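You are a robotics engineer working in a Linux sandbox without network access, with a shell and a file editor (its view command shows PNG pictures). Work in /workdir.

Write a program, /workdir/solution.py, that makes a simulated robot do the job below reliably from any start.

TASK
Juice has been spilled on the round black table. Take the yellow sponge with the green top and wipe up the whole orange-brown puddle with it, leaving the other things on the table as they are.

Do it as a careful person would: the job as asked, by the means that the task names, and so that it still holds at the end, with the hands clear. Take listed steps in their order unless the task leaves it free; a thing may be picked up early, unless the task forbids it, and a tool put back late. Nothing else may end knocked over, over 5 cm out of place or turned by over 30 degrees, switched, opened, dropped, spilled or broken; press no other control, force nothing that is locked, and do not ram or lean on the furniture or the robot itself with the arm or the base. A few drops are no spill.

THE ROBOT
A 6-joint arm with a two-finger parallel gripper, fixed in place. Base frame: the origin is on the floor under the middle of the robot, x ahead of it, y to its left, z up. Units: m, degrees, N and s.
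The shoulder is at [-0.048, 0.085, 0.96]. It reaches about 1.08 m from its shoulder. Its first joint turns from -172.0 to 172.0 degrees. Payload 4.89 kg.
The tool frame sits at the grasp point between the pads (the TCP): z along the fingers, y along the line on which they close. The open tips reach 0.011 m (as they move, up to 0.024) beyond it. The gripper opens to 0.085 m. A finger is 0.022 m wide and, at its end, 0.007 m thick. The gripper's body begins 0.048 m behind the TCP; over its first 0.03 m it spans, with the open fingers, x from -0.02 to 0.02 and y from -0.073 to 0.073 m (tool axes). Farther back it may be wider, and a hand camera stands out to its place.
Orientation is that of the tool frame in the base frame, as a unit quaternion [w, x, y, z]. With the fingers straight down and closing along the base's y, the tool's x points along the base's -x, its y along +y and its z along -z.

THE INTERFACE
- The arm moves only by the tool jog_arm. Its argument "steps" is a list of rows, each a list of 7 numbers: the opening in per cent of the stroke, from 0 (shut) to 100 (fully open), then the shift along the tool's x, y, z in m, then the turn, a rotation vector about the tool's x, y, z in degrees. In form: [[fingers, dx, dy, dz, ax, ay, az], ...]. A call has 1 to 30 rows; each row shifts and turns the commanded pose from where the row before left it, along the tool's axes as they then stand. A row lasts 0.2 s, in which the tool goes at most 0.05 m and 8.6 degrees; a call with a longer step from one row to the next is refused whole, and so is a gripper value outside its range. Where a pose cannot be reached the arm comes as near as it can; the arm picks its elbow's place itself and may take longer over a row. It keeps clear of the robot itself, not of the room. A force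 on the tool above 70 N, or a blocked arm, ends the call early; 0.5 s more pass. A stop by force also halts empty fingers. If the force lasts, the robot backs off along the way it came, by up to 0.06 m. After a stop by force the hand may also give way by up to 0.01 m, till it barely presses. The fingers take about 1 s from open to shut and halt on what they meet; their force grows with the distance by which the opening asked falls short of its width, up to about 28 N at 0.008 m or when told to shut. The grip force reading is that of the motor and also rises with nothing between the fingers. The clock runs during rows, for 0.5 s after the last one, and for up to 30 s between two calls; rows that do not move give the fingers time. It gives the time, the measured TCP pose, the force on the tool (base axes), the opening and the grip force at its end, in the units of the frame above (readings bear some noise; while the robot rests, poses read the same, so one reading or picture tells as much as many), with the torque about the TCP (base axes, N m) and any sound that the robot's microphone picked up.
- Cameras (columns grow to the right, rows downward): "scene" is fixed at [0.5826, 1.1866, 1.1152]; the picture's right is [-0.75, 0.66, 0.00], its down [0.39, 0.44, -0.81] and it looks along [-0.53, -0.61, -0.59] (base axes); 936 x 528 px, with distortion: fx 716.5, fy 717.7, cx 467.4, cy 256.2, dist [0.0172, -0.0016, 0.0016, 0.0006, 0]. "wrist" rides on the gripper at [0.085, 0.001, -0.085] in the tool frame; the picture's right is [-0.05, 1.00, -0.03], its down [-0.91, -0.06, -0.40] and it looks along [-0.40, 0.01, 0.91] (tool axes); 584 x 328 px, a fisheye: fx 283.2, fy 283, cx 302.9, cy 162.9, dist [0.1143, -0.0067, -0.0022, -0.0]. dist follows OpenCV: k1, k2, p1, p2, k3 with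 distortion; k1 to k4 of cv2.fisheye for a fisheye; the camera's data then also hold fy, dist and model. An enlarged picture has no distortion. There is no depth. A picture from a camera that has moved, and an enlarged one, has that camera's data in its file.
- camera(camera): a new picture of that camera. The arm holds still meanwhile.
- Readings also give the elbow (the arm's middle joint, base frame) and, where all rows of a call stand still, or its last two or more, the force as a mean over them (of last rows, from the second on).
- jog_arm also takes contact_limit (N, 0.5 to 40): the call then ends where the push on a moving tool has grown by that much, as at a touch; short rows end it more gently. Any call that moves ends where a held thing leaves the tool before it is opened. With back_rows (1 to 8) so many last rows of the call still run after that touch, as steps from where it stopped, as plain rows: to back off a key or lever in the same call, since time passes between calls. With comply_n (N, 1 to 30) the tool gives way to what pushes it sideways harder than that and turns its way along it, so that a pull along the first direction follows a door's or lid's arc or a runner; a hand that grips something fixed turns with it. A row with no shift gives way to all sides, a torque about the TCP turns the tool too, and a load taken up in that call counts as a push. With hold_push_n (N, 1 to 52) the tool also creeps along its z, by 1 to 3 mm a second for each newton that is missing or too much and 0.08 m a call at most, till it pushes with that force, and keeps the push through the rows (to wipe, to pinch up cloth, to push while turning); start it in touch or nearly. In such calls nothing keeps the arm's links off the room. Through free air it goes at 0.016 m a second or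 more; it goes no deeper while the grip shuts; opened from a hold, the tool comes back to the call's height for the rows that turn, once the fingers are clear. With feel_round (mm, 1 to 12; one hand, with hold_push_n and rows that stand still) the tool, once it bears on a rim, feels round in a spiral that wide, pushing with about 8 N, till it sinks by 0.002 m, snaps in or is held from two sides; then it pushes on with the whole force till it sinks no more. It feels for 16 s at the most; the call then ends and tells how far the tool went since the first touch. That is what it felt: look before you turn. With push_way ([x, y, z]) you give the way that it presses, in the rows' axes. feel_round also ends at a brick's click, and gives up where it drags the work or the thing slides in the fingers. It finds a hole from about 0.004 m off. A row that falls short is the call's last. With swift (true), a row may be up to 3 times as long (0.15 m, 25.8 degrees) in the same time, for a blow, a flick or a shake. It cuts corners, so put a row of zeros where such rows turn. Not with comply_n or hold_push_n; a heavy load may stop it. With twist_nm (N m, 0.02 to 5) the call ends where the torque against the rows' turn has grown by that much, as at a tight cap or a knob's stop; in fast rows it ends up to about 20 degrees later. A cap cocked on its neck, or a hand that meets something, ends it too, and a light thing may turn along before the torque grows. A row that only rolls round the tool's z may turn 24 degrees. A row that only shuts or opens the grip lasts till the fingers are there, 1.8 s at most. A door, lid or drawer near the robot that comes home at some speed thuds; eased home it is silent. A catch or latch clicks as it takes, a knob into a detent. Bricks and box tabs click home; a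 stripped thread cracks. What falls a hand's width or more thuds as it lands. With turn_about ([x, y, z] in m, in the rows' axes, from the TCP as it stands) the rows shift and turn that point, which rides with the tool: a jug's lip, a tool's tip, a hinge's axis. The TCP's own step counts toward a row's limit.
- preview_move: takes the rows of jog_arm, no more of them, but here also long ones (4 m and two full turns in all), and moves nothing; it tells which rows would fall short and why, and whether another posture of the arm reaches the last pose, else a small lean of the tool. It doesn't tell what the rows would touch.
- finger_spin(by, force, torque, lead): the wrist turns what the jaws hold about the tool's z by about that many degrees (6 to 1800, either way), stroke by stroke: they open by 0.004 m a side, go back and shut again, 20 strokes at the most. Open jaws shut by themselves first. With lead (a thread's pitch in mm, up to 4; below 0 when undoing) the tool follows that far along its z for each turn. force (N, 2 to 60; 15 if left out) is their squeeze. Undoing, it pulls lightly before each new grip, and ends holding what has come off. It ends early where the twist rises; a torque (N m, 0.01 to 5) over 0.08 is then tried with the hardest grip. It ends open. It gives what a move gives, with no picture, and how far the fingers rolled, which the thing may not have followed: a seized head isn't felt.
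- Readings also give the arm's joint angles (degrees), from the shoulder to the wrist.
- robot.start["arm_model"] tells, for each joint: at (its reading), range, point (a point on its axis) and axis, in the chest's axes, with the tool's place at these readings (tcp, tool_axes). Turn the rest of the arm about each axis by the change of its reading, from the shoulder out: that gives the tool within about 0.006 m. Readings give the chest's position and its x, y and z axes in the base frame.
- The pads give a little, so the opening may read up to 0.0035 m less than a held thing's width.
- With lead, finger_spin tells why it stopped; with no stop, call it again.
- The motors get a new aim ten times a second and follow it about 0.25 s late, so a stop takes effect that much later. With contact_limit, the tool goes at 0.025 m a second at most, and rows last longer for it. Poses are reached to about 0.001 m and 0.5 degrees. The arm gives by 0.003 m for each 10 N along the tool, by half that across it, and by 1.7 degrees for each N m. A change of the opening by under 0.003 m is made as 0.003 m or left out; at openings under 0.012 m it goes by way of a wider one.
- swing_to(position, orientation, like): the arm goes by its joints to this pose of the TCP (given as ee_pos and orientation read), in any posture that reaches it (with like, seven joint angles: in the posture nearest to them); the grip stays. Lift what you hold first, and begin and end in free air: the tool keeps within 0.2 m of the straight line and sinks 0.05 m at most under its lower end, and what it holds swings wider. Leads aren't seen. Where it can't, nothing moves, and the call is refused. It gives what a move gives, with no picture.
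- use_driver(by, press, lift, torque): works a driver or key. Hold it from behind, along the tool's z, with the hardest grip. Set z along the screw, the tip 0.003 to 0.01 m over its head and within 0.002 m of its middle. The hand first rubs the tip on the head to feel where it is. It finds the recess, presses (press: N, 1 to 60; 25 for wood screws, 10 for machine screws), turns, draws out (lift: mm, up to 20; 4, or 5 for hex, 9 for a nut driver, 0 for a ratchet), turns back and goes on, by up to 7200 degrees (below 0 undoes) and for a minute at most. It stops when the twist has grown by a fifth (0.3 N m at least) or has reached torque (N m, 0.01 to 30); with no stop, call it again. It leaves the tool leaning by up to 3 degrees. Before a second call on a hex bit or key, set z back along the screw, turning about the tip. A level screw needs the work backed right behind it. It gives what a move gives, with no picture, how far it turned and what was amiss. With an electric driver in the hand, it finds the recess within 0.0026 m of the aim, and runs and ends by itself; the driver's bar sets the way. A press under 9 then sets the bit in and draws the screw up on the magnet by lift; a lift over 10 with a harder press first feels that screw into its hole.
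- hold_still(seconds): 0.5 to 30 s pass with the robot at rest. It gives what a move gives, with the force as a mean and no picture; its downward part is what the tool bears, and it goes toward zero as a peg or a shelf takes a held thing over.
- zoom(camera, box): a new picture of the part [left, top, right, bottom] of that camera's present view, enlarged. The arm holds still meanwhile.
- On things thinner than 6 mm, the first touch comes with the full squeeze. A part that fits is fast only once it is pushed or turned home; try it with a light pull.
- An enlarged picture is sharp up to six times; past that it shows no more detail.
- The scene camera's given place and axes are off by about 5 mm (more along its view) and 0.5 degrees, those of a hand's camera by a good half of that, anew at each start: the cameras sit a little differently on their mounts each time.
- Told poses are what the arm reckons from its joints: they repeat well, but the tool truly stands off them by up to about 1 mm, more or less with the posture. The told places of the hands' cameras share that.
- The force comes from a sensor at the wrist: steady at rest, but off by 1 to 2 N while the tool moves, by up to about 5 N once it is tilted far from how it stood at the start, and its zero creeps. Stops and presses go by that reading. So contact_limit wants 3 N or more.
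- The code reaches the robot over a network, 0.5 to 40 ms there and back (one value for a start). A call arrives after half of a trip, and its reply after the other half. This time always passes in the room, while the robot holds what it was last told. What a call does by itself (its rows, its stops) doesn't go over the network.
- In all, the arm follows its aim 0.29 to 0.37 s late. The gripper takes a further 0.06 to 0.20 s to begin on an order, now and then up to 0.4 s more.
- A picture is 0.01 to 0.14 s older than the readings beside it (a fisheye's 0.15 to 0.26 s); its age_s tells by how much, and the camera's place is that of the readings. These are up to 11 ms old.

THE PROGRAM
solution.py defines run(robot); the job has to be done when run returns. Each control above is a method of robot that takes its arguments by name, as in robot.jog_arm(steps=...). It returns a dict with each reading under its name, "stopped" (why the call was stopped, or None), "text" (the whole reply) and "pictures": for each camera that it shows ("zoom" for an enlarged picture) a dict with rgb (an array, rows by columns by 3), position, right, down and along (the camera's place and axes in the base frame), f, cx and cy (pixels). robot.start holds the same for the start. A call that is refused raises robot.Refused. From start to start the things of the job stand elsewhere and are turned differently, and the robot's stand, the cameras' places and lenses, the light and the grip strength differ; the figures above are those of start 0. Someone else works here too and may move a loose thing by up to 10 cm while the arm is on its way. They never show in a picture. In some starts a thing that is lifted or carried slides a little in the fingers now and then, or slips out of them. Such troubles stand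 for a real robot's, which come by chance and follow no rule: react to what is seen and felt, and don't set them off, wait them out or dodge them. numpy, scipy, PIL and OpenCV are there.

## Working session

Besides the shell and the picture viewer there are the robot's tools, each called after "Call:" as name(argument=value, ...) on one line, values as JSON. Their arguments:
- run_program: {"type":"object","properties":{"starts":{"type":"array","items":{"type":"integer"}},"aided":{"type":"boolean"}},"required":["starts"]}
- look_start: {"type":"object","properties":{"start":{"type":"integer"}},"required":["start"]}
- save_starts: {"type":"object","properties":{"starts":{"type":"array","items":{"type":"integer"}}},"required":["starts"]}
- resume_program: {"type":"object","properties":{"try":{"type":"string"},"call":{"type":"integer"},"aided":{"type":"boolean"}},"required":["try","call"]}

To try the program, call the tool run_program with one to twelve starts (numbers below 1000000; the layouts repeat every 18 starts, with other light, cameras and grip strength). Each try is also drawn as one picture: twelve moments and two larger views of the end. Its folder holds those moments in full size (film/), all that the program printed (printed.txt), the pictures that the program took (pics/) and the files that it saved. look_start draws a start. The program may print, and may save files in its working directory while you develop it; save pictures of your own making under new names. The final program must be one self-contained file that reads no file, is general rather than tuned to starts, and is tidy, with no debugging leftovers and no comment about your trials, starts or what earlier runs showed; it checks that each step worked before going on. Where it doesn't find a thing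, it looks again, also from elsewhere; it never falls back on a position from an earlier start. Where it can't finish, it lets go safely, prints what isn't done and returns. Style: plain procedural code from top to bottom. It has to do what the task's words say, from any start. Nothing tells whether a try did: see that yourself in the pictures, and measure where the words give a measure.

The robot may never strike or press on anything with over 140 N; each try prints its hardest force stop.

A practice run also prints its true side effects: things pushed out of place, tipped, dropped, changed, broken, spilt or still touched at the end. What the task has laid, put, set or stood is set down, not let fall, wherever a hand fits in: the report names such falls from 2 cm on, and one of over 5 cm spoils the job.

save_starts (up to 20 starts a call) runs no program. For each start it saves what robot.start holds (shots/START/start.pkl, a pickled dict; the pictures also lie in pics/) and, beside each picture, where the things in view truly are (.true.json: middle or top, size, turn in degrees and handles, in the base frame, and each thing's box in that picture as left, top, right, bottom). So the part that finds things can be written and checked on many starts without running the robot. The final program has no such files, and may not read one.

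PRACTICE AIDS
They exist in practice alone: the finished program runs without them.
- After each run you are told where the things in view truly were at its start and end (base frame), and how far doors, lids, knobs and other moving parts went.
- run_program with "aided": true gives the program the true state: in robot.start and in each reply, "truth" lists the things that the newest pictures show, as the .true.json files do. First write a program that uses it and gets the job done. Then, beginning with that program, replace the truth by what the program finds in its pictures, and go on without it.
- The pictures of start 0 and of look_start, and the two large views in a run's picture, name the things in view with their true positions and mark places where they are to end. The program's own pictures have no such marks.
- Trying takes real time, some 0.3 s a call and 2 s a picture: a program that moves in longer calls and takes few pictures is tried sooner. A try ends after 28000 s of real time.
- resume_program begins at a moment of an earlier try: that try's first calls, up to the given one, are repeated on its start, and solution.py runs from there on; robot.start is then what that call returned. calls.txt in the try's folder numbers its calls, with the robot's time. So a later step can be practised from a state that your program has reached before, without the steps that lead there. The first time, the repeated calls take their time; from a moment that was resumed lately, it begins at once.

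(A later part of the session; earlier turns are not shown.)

View /workdir/pics/z021.png

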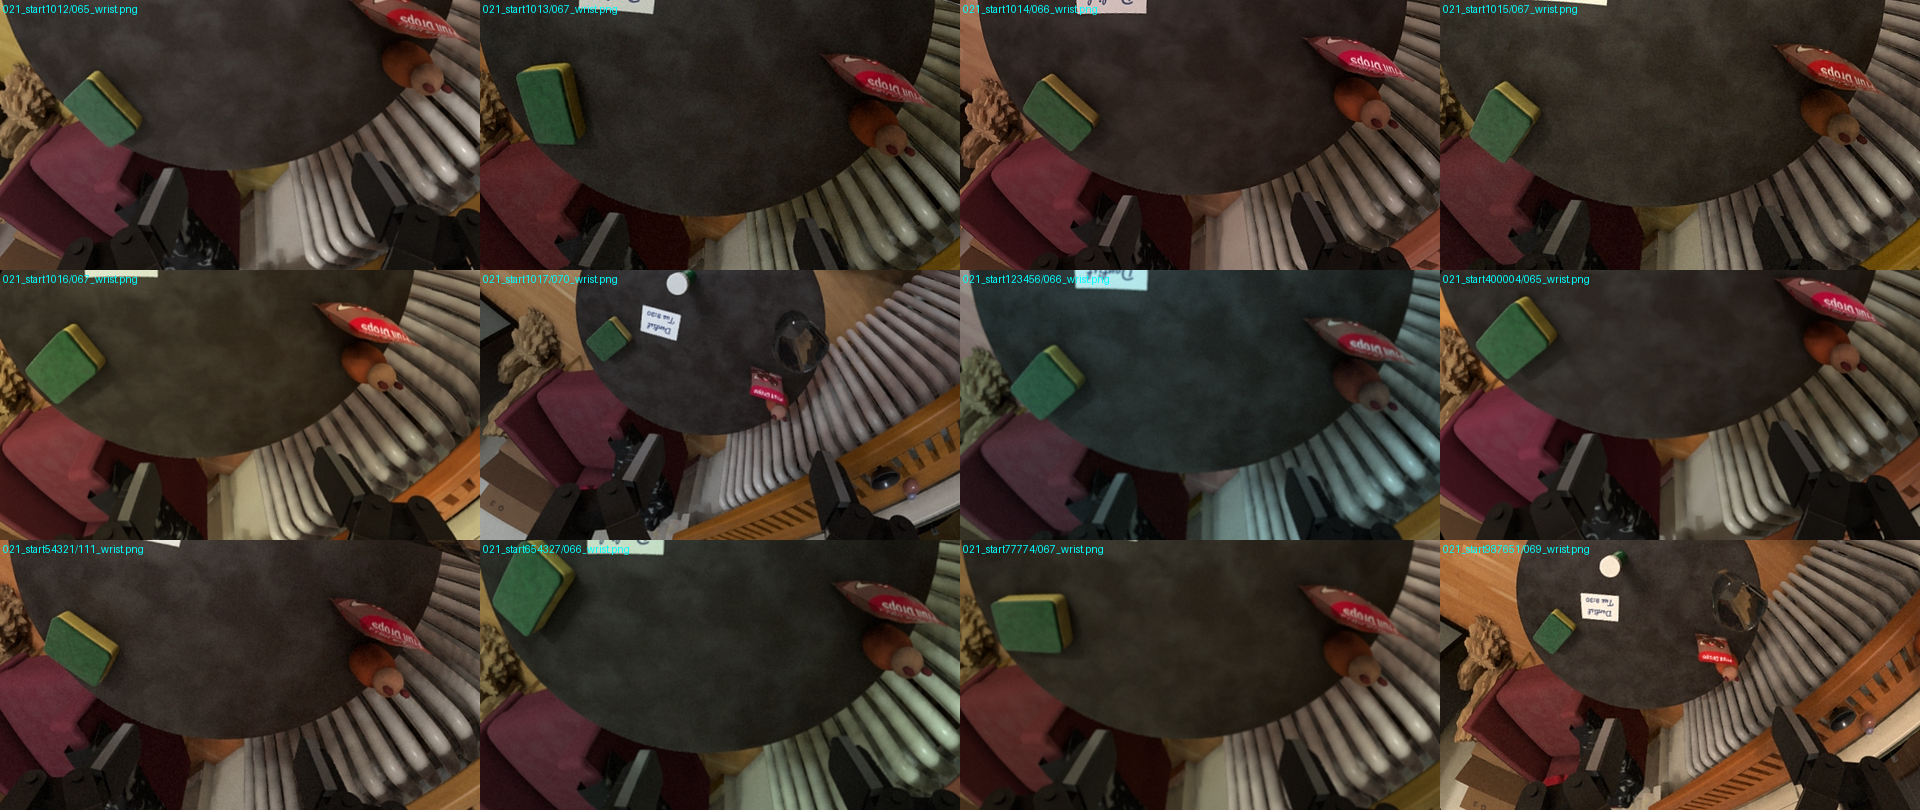

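View /workdir/pics/z021f.png

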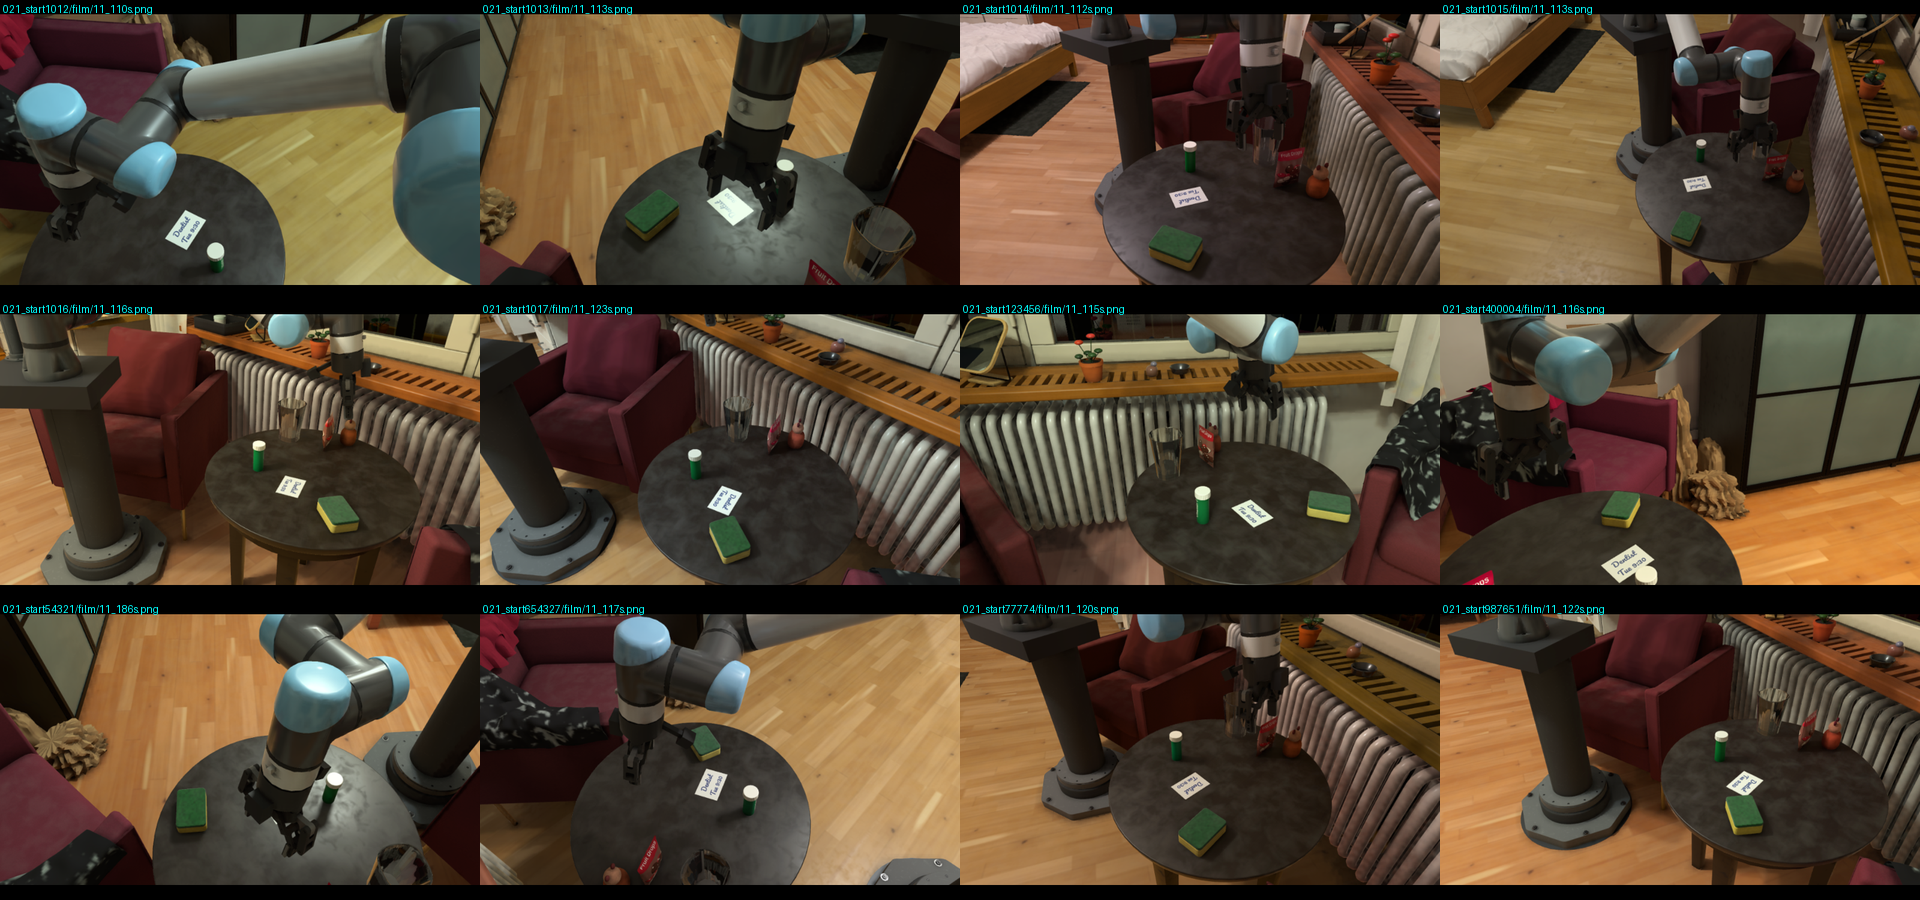

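Call:
run_program(starts=[20017,31340,48603,90022,150017,233340,310003,470008,590015,730003,850012,999989])

```text
start 20017: the program ran to its end; ended at 110 s after 47 calls; force stops 0; side effects: none; picture: runs/022_start20017/film.png
truly, at the start (base frame, m): sponge middle [0.214, 0.943, 0.557]; tube cap middle [0.037, 0.645, 0.619], turned -20.0 degrees; vitamin tube middle [0.037, 0.645, 0.582], turned -20.0 degrees; appointment card middle [0.107, 0.742, 0.541], turned -15.0 degrees
truly, at the end (base frame, m): sponge middle [0.214, 0.943, 0.557]; sweet bag middle [-0.133, 0.844, 0.596], turned -15.0 degrees; felt fox middle [-0.167, 0.912, 0.582], turned -10.0 degrees; tube cap middle [0.037, 0.645, 0.619], turned -20.0 degrees; appointment card middle [0.107, 0.742, 0.541], turned -15.0 degrees; vitamin tube middle [0.037, 0.645, 0.582], turned -20.0 degrees; drinking glass middle [-0.17, 0.726, 0.603], turned -30.0 degrees; round table middle [0.04, 0.786, 0.266], turned -10.0 degrees
The juice is wiped up and the sponge is back on the table.

start 31340: the program ran to its end; ended at 115 s after 47 calls; force stops 0; side effects: none; picture: runs/022_start31340/film.png
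truly, at the start (base frame, m): sponge middle [0.413, 0.752, 0.562]; tube cap middle [0.207, 0.564, 0.624], turned -31.0 degrees; vitamin tube middle [0.207, 0.564, 0.587], turned -31.0 degrees; drinking glass middle [0.019, 0.682, 0.609], turned -41.0 degrees; sweet bag middle [0.078, 0.791, 0.601], turned -26.0 degrees; appointment card middle [0.295, 0.646, 0.547], turned -26.0 degrees; felt fox middle [0.057, 0.864, 0.587], turned -21.0 degrees
truly, at the end (base frame, m): sponge middle [0.413, 0.753, 0.562]; sweet bag middle [0.078, 0.791, 0.601], turned -26.0 degrees; felt fox middle [0.057, 0.864, 0.587], turned -21.0 degrees; appointment card middle [0.295, 0.646, 0.547], turned -26.0 degrees; tube cap middle [0.207, 0.564, 0.624], turned -31.0 degrees; drinking glass middle [0.019, 0.682, 0.609], turned -41.0 degrees; vitamin tube middle [0.207, 0.564, 0.587], turned -31.0 degrees; round table middle [0.236, 0.702, 0.271], turned -21.0 degrees
The juice is wiped up and the sponge is back on the table.

start 48603: the program ran to its end; ended at 114 s after 47 calls; force stops 0; side effects: none; picture: runs/022_start48603/film.png
truly, at the start (base frame, m): sponge middle [0.381, 0.855, 0.56]; drinking glass middle [-0.04, 0.727, 0.607], turned -35.0 degrees; flower pot middle [-0.437, 0.824, 0.786], turned -45.0 degrees; sweet bag middle [0.009, 0.842, 0.599], turned -20.0 degrees; tube cap middle [0.158, 0.626, 0.622], turned -25.0 degrees; vitamin tube middle [0.158, 0.626, 0.585], turned -25.0 degrees; black dish middle [-0.237, 0.978, 0.725], turned -29.0 degrees; clay bird middle [-0.382, 0.964, 0.738], turned -28.0 degrees
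truly, at the end (base frame, m): sponge middle [0.382, 0.854, 0.56]; sweet bag middle [0.009, 0.842, 0.599], turned -20.0 degrees; felt fox middle [-0.018, 0.913, 0.585], turned -15.0 degrees; tube cap middle [0.158, 0.626, 0.622], turned -25.0 degrees; appointment card middle [0.237, 0.716, 0.544], turned -20.0 degrees; vitamin tube middle [0.158, 0.626, 0.585], turned -25.0 degrees; drinking glass middle [-0.04, 0.727, 0.607], turned -35.0 degrees; round table middle [0.174, 0.766, 0.269], turned -15.0 degrees; black dish middle [-0.237, 0.978, 0.725], turned -29.0 degrees
The juice is wiped up and the sponge is back on the table.

start 90022: the program ran to its end; ended at 111 s after 47 calls; force stops 0; side effects: none; picture: runs/022_start90022/film.png
truly, at the start (base frame, m): sponge middle [0.474, 0.852, 0.561]
truly, at the end (base frame, m): sponge middle [0.472, 0.851, 0.561]; sweet bag middle [0.105, 0.868, 0.6], turned -27.0 degrees; felt fox middle [0.086, 0.941, 0.586], turned -22.0 degrees; appointment card middle [0.318, 0.717, 0.545], turned -27.0 degrees; tube cap middle [0.228, 0.637, 0.623], turned -32.0 degrees; drinking glass middle [0.043, 0.76, 0.607], turned -42.0 degrees; vitamin tube middle [0.228, 0.637, 0.586], turned -32.0 degrees; round table middle [0.261, 0.774, 0.27], turned -22.0 degrees
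The juice is wiped up and the sponge is back on the table.

start 150017: the program ran to its end; ended at 114 s after 47 calls; force stops 0; side effects: none; picture: runs/022_start150017/film.png
truly, at the start (base frame, m): sponge middle [0.29, 0.854, 0.576]
truly, at the end (base frame, m): sponge middle [0.292, 0.854, 0.576]; sweet bag middle [-0.062, 0.84, 0.615], turned -15.0 degrees; felt fox middle [-0.095, 0.908, 0.601], turned -10.0 degrees; appointment card middle [0.178, 0.736, 0.56], turned -15.0 degrees; tube cap middle [0.106, 0.639, 0.638], turned -20.0 degrees; vitamin tube middle [0.106, 0.639, 0.601], turned -20.0 degrees; drinking glass middle [-0.1, 0.722, 0.623], turned -30.0 degrees; round table middle [0.11, 0.78, 0.285], turned -10.0 degrees
The juice is wiped up and the sponge is back on the table.

start 233340: the program ran to its end; ended at 114 s after 48 calls; force stops 0; side effects: none; picture: runs/022_start233340/film.png
truly, at the start (base frame, m): sponge middle [0.464, 0.774, 0.557]; tube cap middle [0.232, 0.587, 0.619], turned -32.0 degrees; vitamin tube middle [0.232, 0.587, 0.582], turned -32.0 degrees; appointment card middle [0.321, 0.668, 0.541], turned -27.0 degrees
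truly, at the end (base frame, m): sponge middle [0.463, 0.775, 0.557]; sweet bag middle [0.106, 0.817, 0.596], turned -27.0 degrees; felt fox middle [0.087, 0.89, 0.582], turned -22.0 degrees; appointment card middle [0.321, 0.668, 0.541], turned -27.0 degrees; tube cap middle [0.232, 0.587, 0.619], turned -32.0 degrees; vitamin tube middle [0.232, 0.587, 0.582], turned -32.0 degrees; drinking glass middle [0.046, 0.708, 0.603], turned -42.0 degrees; round table middle [0.263, 0.724, 0.266], turned -22.0 degrees
The juice is wiped up and the sponge is back on the table.

start 310003: the program ran to its end; ended at 114 s after 47 calls; force stops 0; side effects: none; picture: runs/022_start310003/film.png
truly, at the start (base frame, m): sponge middle [0.384, 0.881, 0.573]; tube cap middle [0.167, 0.64, 0.635], turned -23.0 degrees; vitamin tube middle [0.167, 0.64, 0.598], turned -23.0 degrees; drinking glass middle [-0.034, 0.734, 0.619], turned -33.0 degrees; sweet bag middle [0.011, 0.85, 0.612], turned -18.0 degrees
truly, at the end (base frame, m): sponge middle [0.385, 0.879, 0.573]; sweet bag middle [0.011, 0.85, 0.612], turned -18.0 degrees; felt fox middle [-0.018, 0.92, 0.598], turned -13.0 degrees; appointment card middle [0.244, 0.733, 0.557], turned -18.0 degrees; tube cap middle [0.167, 0.64, 0.635], turned -23.0 degrees; vitamin tube middle [0.167, 0.64, 0.598], turned -23.0 degrees; drinking glass middle [-0.034, 0.734, 0.619], turned -33.0 degrees; round table middle [0.179, 0.78, 0.282], turned -13.0 degrees
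The juice is wiped up and the sponge is back on the table.

start 470008: the program ran to its end; ended at 114 s after 46 calls; force stops 0; side effects: none; picture: runs/022_start470008/film.png
truly, at the start (base frame, m): sponge middle [0.406, 0.752, 0.566]
truly, at the end (base frame, m): sponge middle [0.405, 0.751, 0.566]; sweet bag middle [0.067, 0.823, 0.605], turned -25.0 degrees; felt fox middle [0.046, 0.895, 0.591], turned -20.0 degrees; appointment card middle [0.285, 0.679, 0.55], turned -25.0 degrees; tube cap middle [0.198, 0.596, 0.628], turned -30.0 degrees; vitamin tube middle [0.198, 0.596, 0.591], turned -30.0 degrees; drinking glass middle [0.009, 0.713, 0.613], turned -40.0 degrees; round table middle [0.226, 0.734, 0.275], turned -20.0 degrees
The juice is wiped up and the sponge is back on the table.

start 590015: the program ran to its end; ended at 115 s after 48 calls; force stops 0; side effects: none; picture: runs/022_start590015/film.png
truly, at the start (base frame, m): sponge middle [0.333, 0.821, 0.558]; tube cap middle [0.144, 0.604, 0.62], turned -22.0 degrees; drinking glass middle [-0.061, 0.692, 0.604], turned -32.0 degrees; vitamin tube middle [0.144, 0.604, 0.583], turned -22.0 degrees; sweet bag middle [-0.019, 0.809, 0.597], turned -17.0 degrees
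truly, at the end (base frame, m): sponge middle [0.331, 0.821, 0.558]; sweet bag middle [-0.019, 0.809, 0.597], turned -17.0 degrees; felt fox middle [-0.051, 0.878, 0.583], turned -12.0 degrees; appointment card middle [0.217, 0.699, 0.542], turned -17.0 degrees; tube cap middle [0.144, 0.604, 0.62], turned -22.0 degrees; drinking glass middle [-0.061, 0.692, 0.604], turned -32.0 degrees; vitamin tube middle [0.144, 0.604, 0.583], turned -22.0 degrees; round table middle [0.151, 0.745, 0.267], turned -12.0 degrees
The juice is wiped up and the sponge is back on the table.

start 730003: the program ran to its end; ended at 112 s after 46 calls; force stops 0; side effects: none; picture: runs/022_start730003/film.png
truly, at the start (base frame, m): sponge middle [0.486, 0.761, 0.559]; tube cap middle [0.236, 0.622, 0.62], turned -32.0 degrees; vitamin tube middle [0.236, 0.622, 0.583], turned -32.0 degrees; appointment card middle [0.326, 0.702, 0.543], turned -27.0 degrees; drinking glass middle [0.051, 0.745, 0.605], turned -42.0 degrees; sweet bag middle [0.112, 0.853, 0.597], turned -27.0 degrees; round table middle [0.268, 0.759, 0.267], turned -22.0 degrees
truly, at the end (base frame, m): sponge middle [0.485, 0.757, 0.559]; sweet bag middle [0.112, 0.853, 0.597], turned -27.0 degrees; felt fox middle [0.094, 0.926, 0.583], turned -22.0 degrees; appointment card middle [0.326, 0.702, 0.543], turned -27.0 degrees; tube cap middle [0.236, 0.622, 0.62], turned -32.0 degrees; drinking glass middle [0.051, 0.745, 0.605], turned -42.0 degrees; vitamin tube middle [0.236, 0.622, 0.583], turned -32.0 degrees; round table middle [0.268, 0.759, 0.267], turned -22.0 degrees; black dish middle [-0.13, 1.017, 0.723], turned -31.0 degrees
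The juice is wiped up and the sponge is back on the table.

start 850012: the program ran to its end; ended at 120 s after 51 calls; force stops 0; side effects: none; picture: runs/022_start850012/film.png
truly, at the start (base frame, m): sponge middle [0.275, 0.778, 0.563]
truly, at the end (base frame, m): sponge middle [0.275, 0.776, 0.563]; tube cap middle [0.084, 0.66, 0.625], turned -20.0 degrees; drinking glass middle [-0.122, 0.744, 0.609], turned -30.0 degrees; vitamin tube middle [0.084, 0.66, 0.588], turned -20.0 degrees; sweet bag middle [-0.083, 0.862, 0.602], turned -15.0 degrees; felt fox middle [-0.116, 0.93, 0.588], turned -10.0 degrees; appointment card middle [0.156, 0.757, 0.547], turned -15.0 degrees
The juice is wiped up and the sponge is back on the table.

start 999989: the program ran to its end; ended at 112 s after 47 calls; force stops 0; side effects: none; picture: runs/022_start999989/film.png
truly, at the start (base frame, m): sponge middle [0.333, 0.815, 0.563]; tube cap middle [0.116, 0.619, 0.625], turned -26.0 degrees; vitamin tube middle [0.116, 0.619, 0.588], turned -26.0 degrees; appointment card middle [0.196, 0.708, 0.547], turned -21.0 degrees; drinking glass middle [-0.081, 0.721, 0.61], turned -36.0 degrees
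truly, at the end (base frame, m): sponge middle [0.334, 0.815, 0.563]; sweet bag middle [-0.032, 0.835, 0.602], turned -21.0 degrees; appointment card middle [0.196, 0.708, 0.547], turned -21.0 degrees; felt fox middle [-0.058, 0.906, 0.588], turned -16.0 degrees; tube cap middle [0.116, 0.619, 0.625], turned -26.0 degrees; vitamin tube middle [0.116, 0.619, 0.588], turned -26.0 degrees; drinking glass middle [-0.081, 0.721, 0.61], turned -36.0 degrees; round table middle [0.133, 0.758, 0.272], turned -16.0 degrees
The juice is wiped up and the sponge is back on the table.
```

```bash
cd /workdir && cat > dev/before_after.py <<'E'
import sys,glob,os,numpy as np
from PIL import Image,ImageDraw,ImageEnhance
rs=sorted(glob.glob(f'runs/{sys.argv[1]}_*'))
W,H=480,270
out=Image.new('RGB',(W*4,H*((len(rs)+1)//2)))
for i,r in enumerate(rs):
    ps=sorted(glob.glob(r+'/pics/*wrist.png'))
    for j,p in enumerate((ps[2],ps[-1])):
        im=Image.open(p).convert('RGB')
        if j:
            im=ImageEnhance.Color(ImageEnhance.Brightness(im).enhance(2.0)).enhance(2.0)
        im=im.resize((W,H)); ImageDraw.Draw(im).text((3,3),p[5:],fill='cyan')
        out.paste(im,(((i%2)*2+j)*W,(i//2)*H))
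out.save(sys.argv[2])
E
python3 dev/before_after.py 022 pics/ba022.png; for r in runs/022_*; do cmp $r/solution.py solution.py; done; grep -nE 'open\(|truth|pickle|import os|sleep' solution.py
```

```text
(no output)
```

View /workdir/pics/ba022.png

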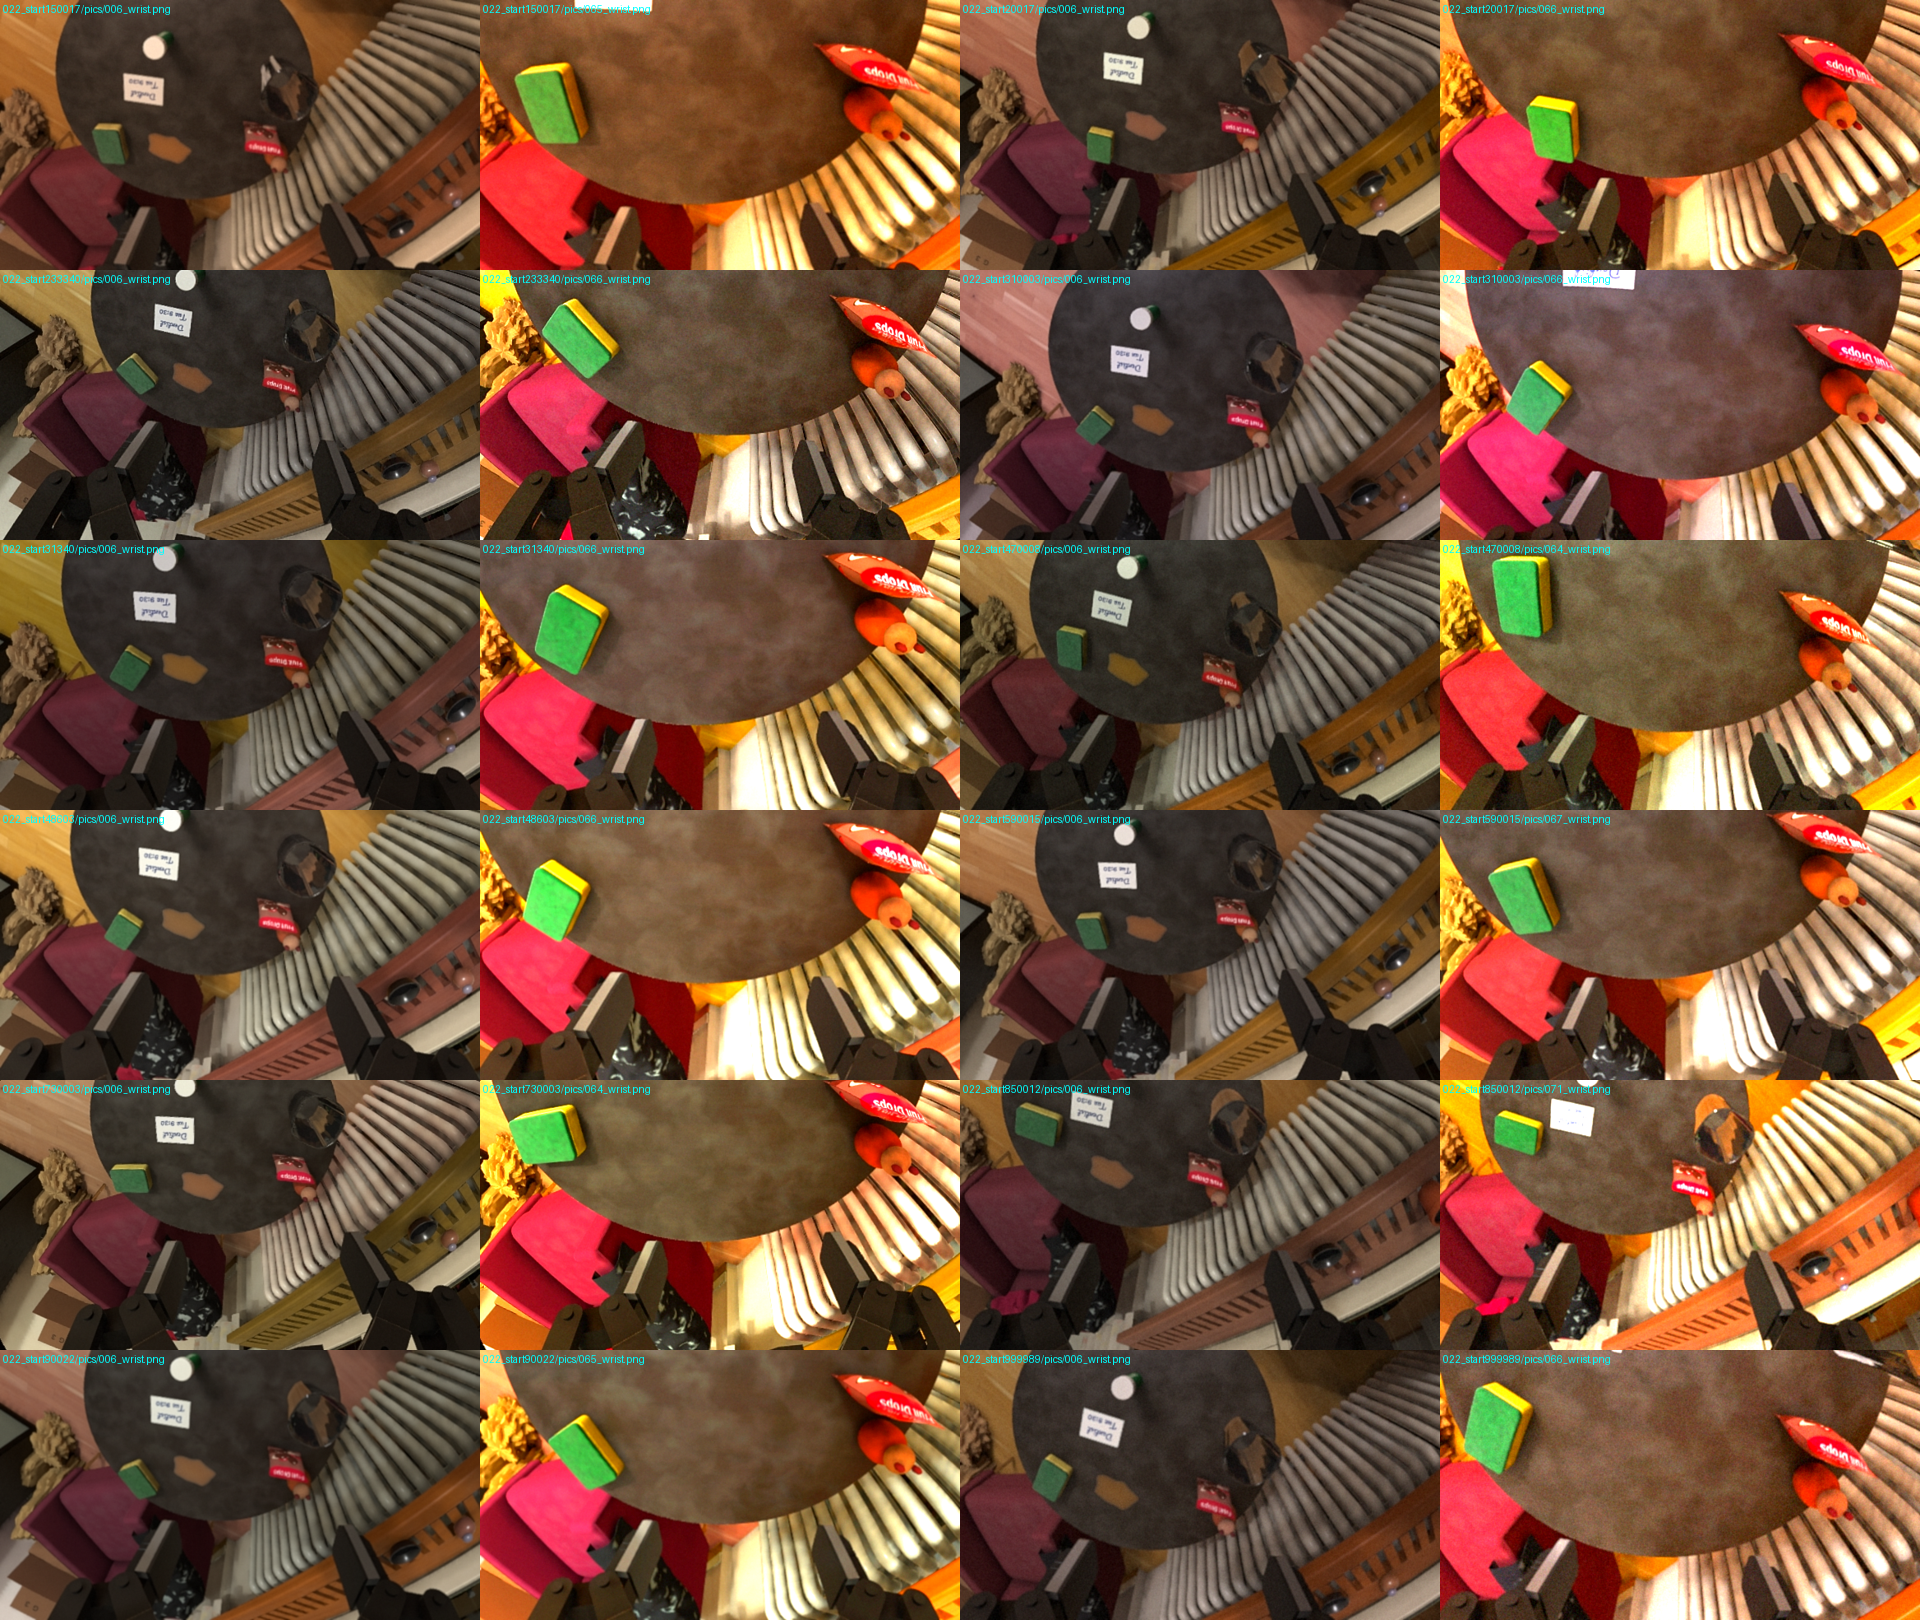

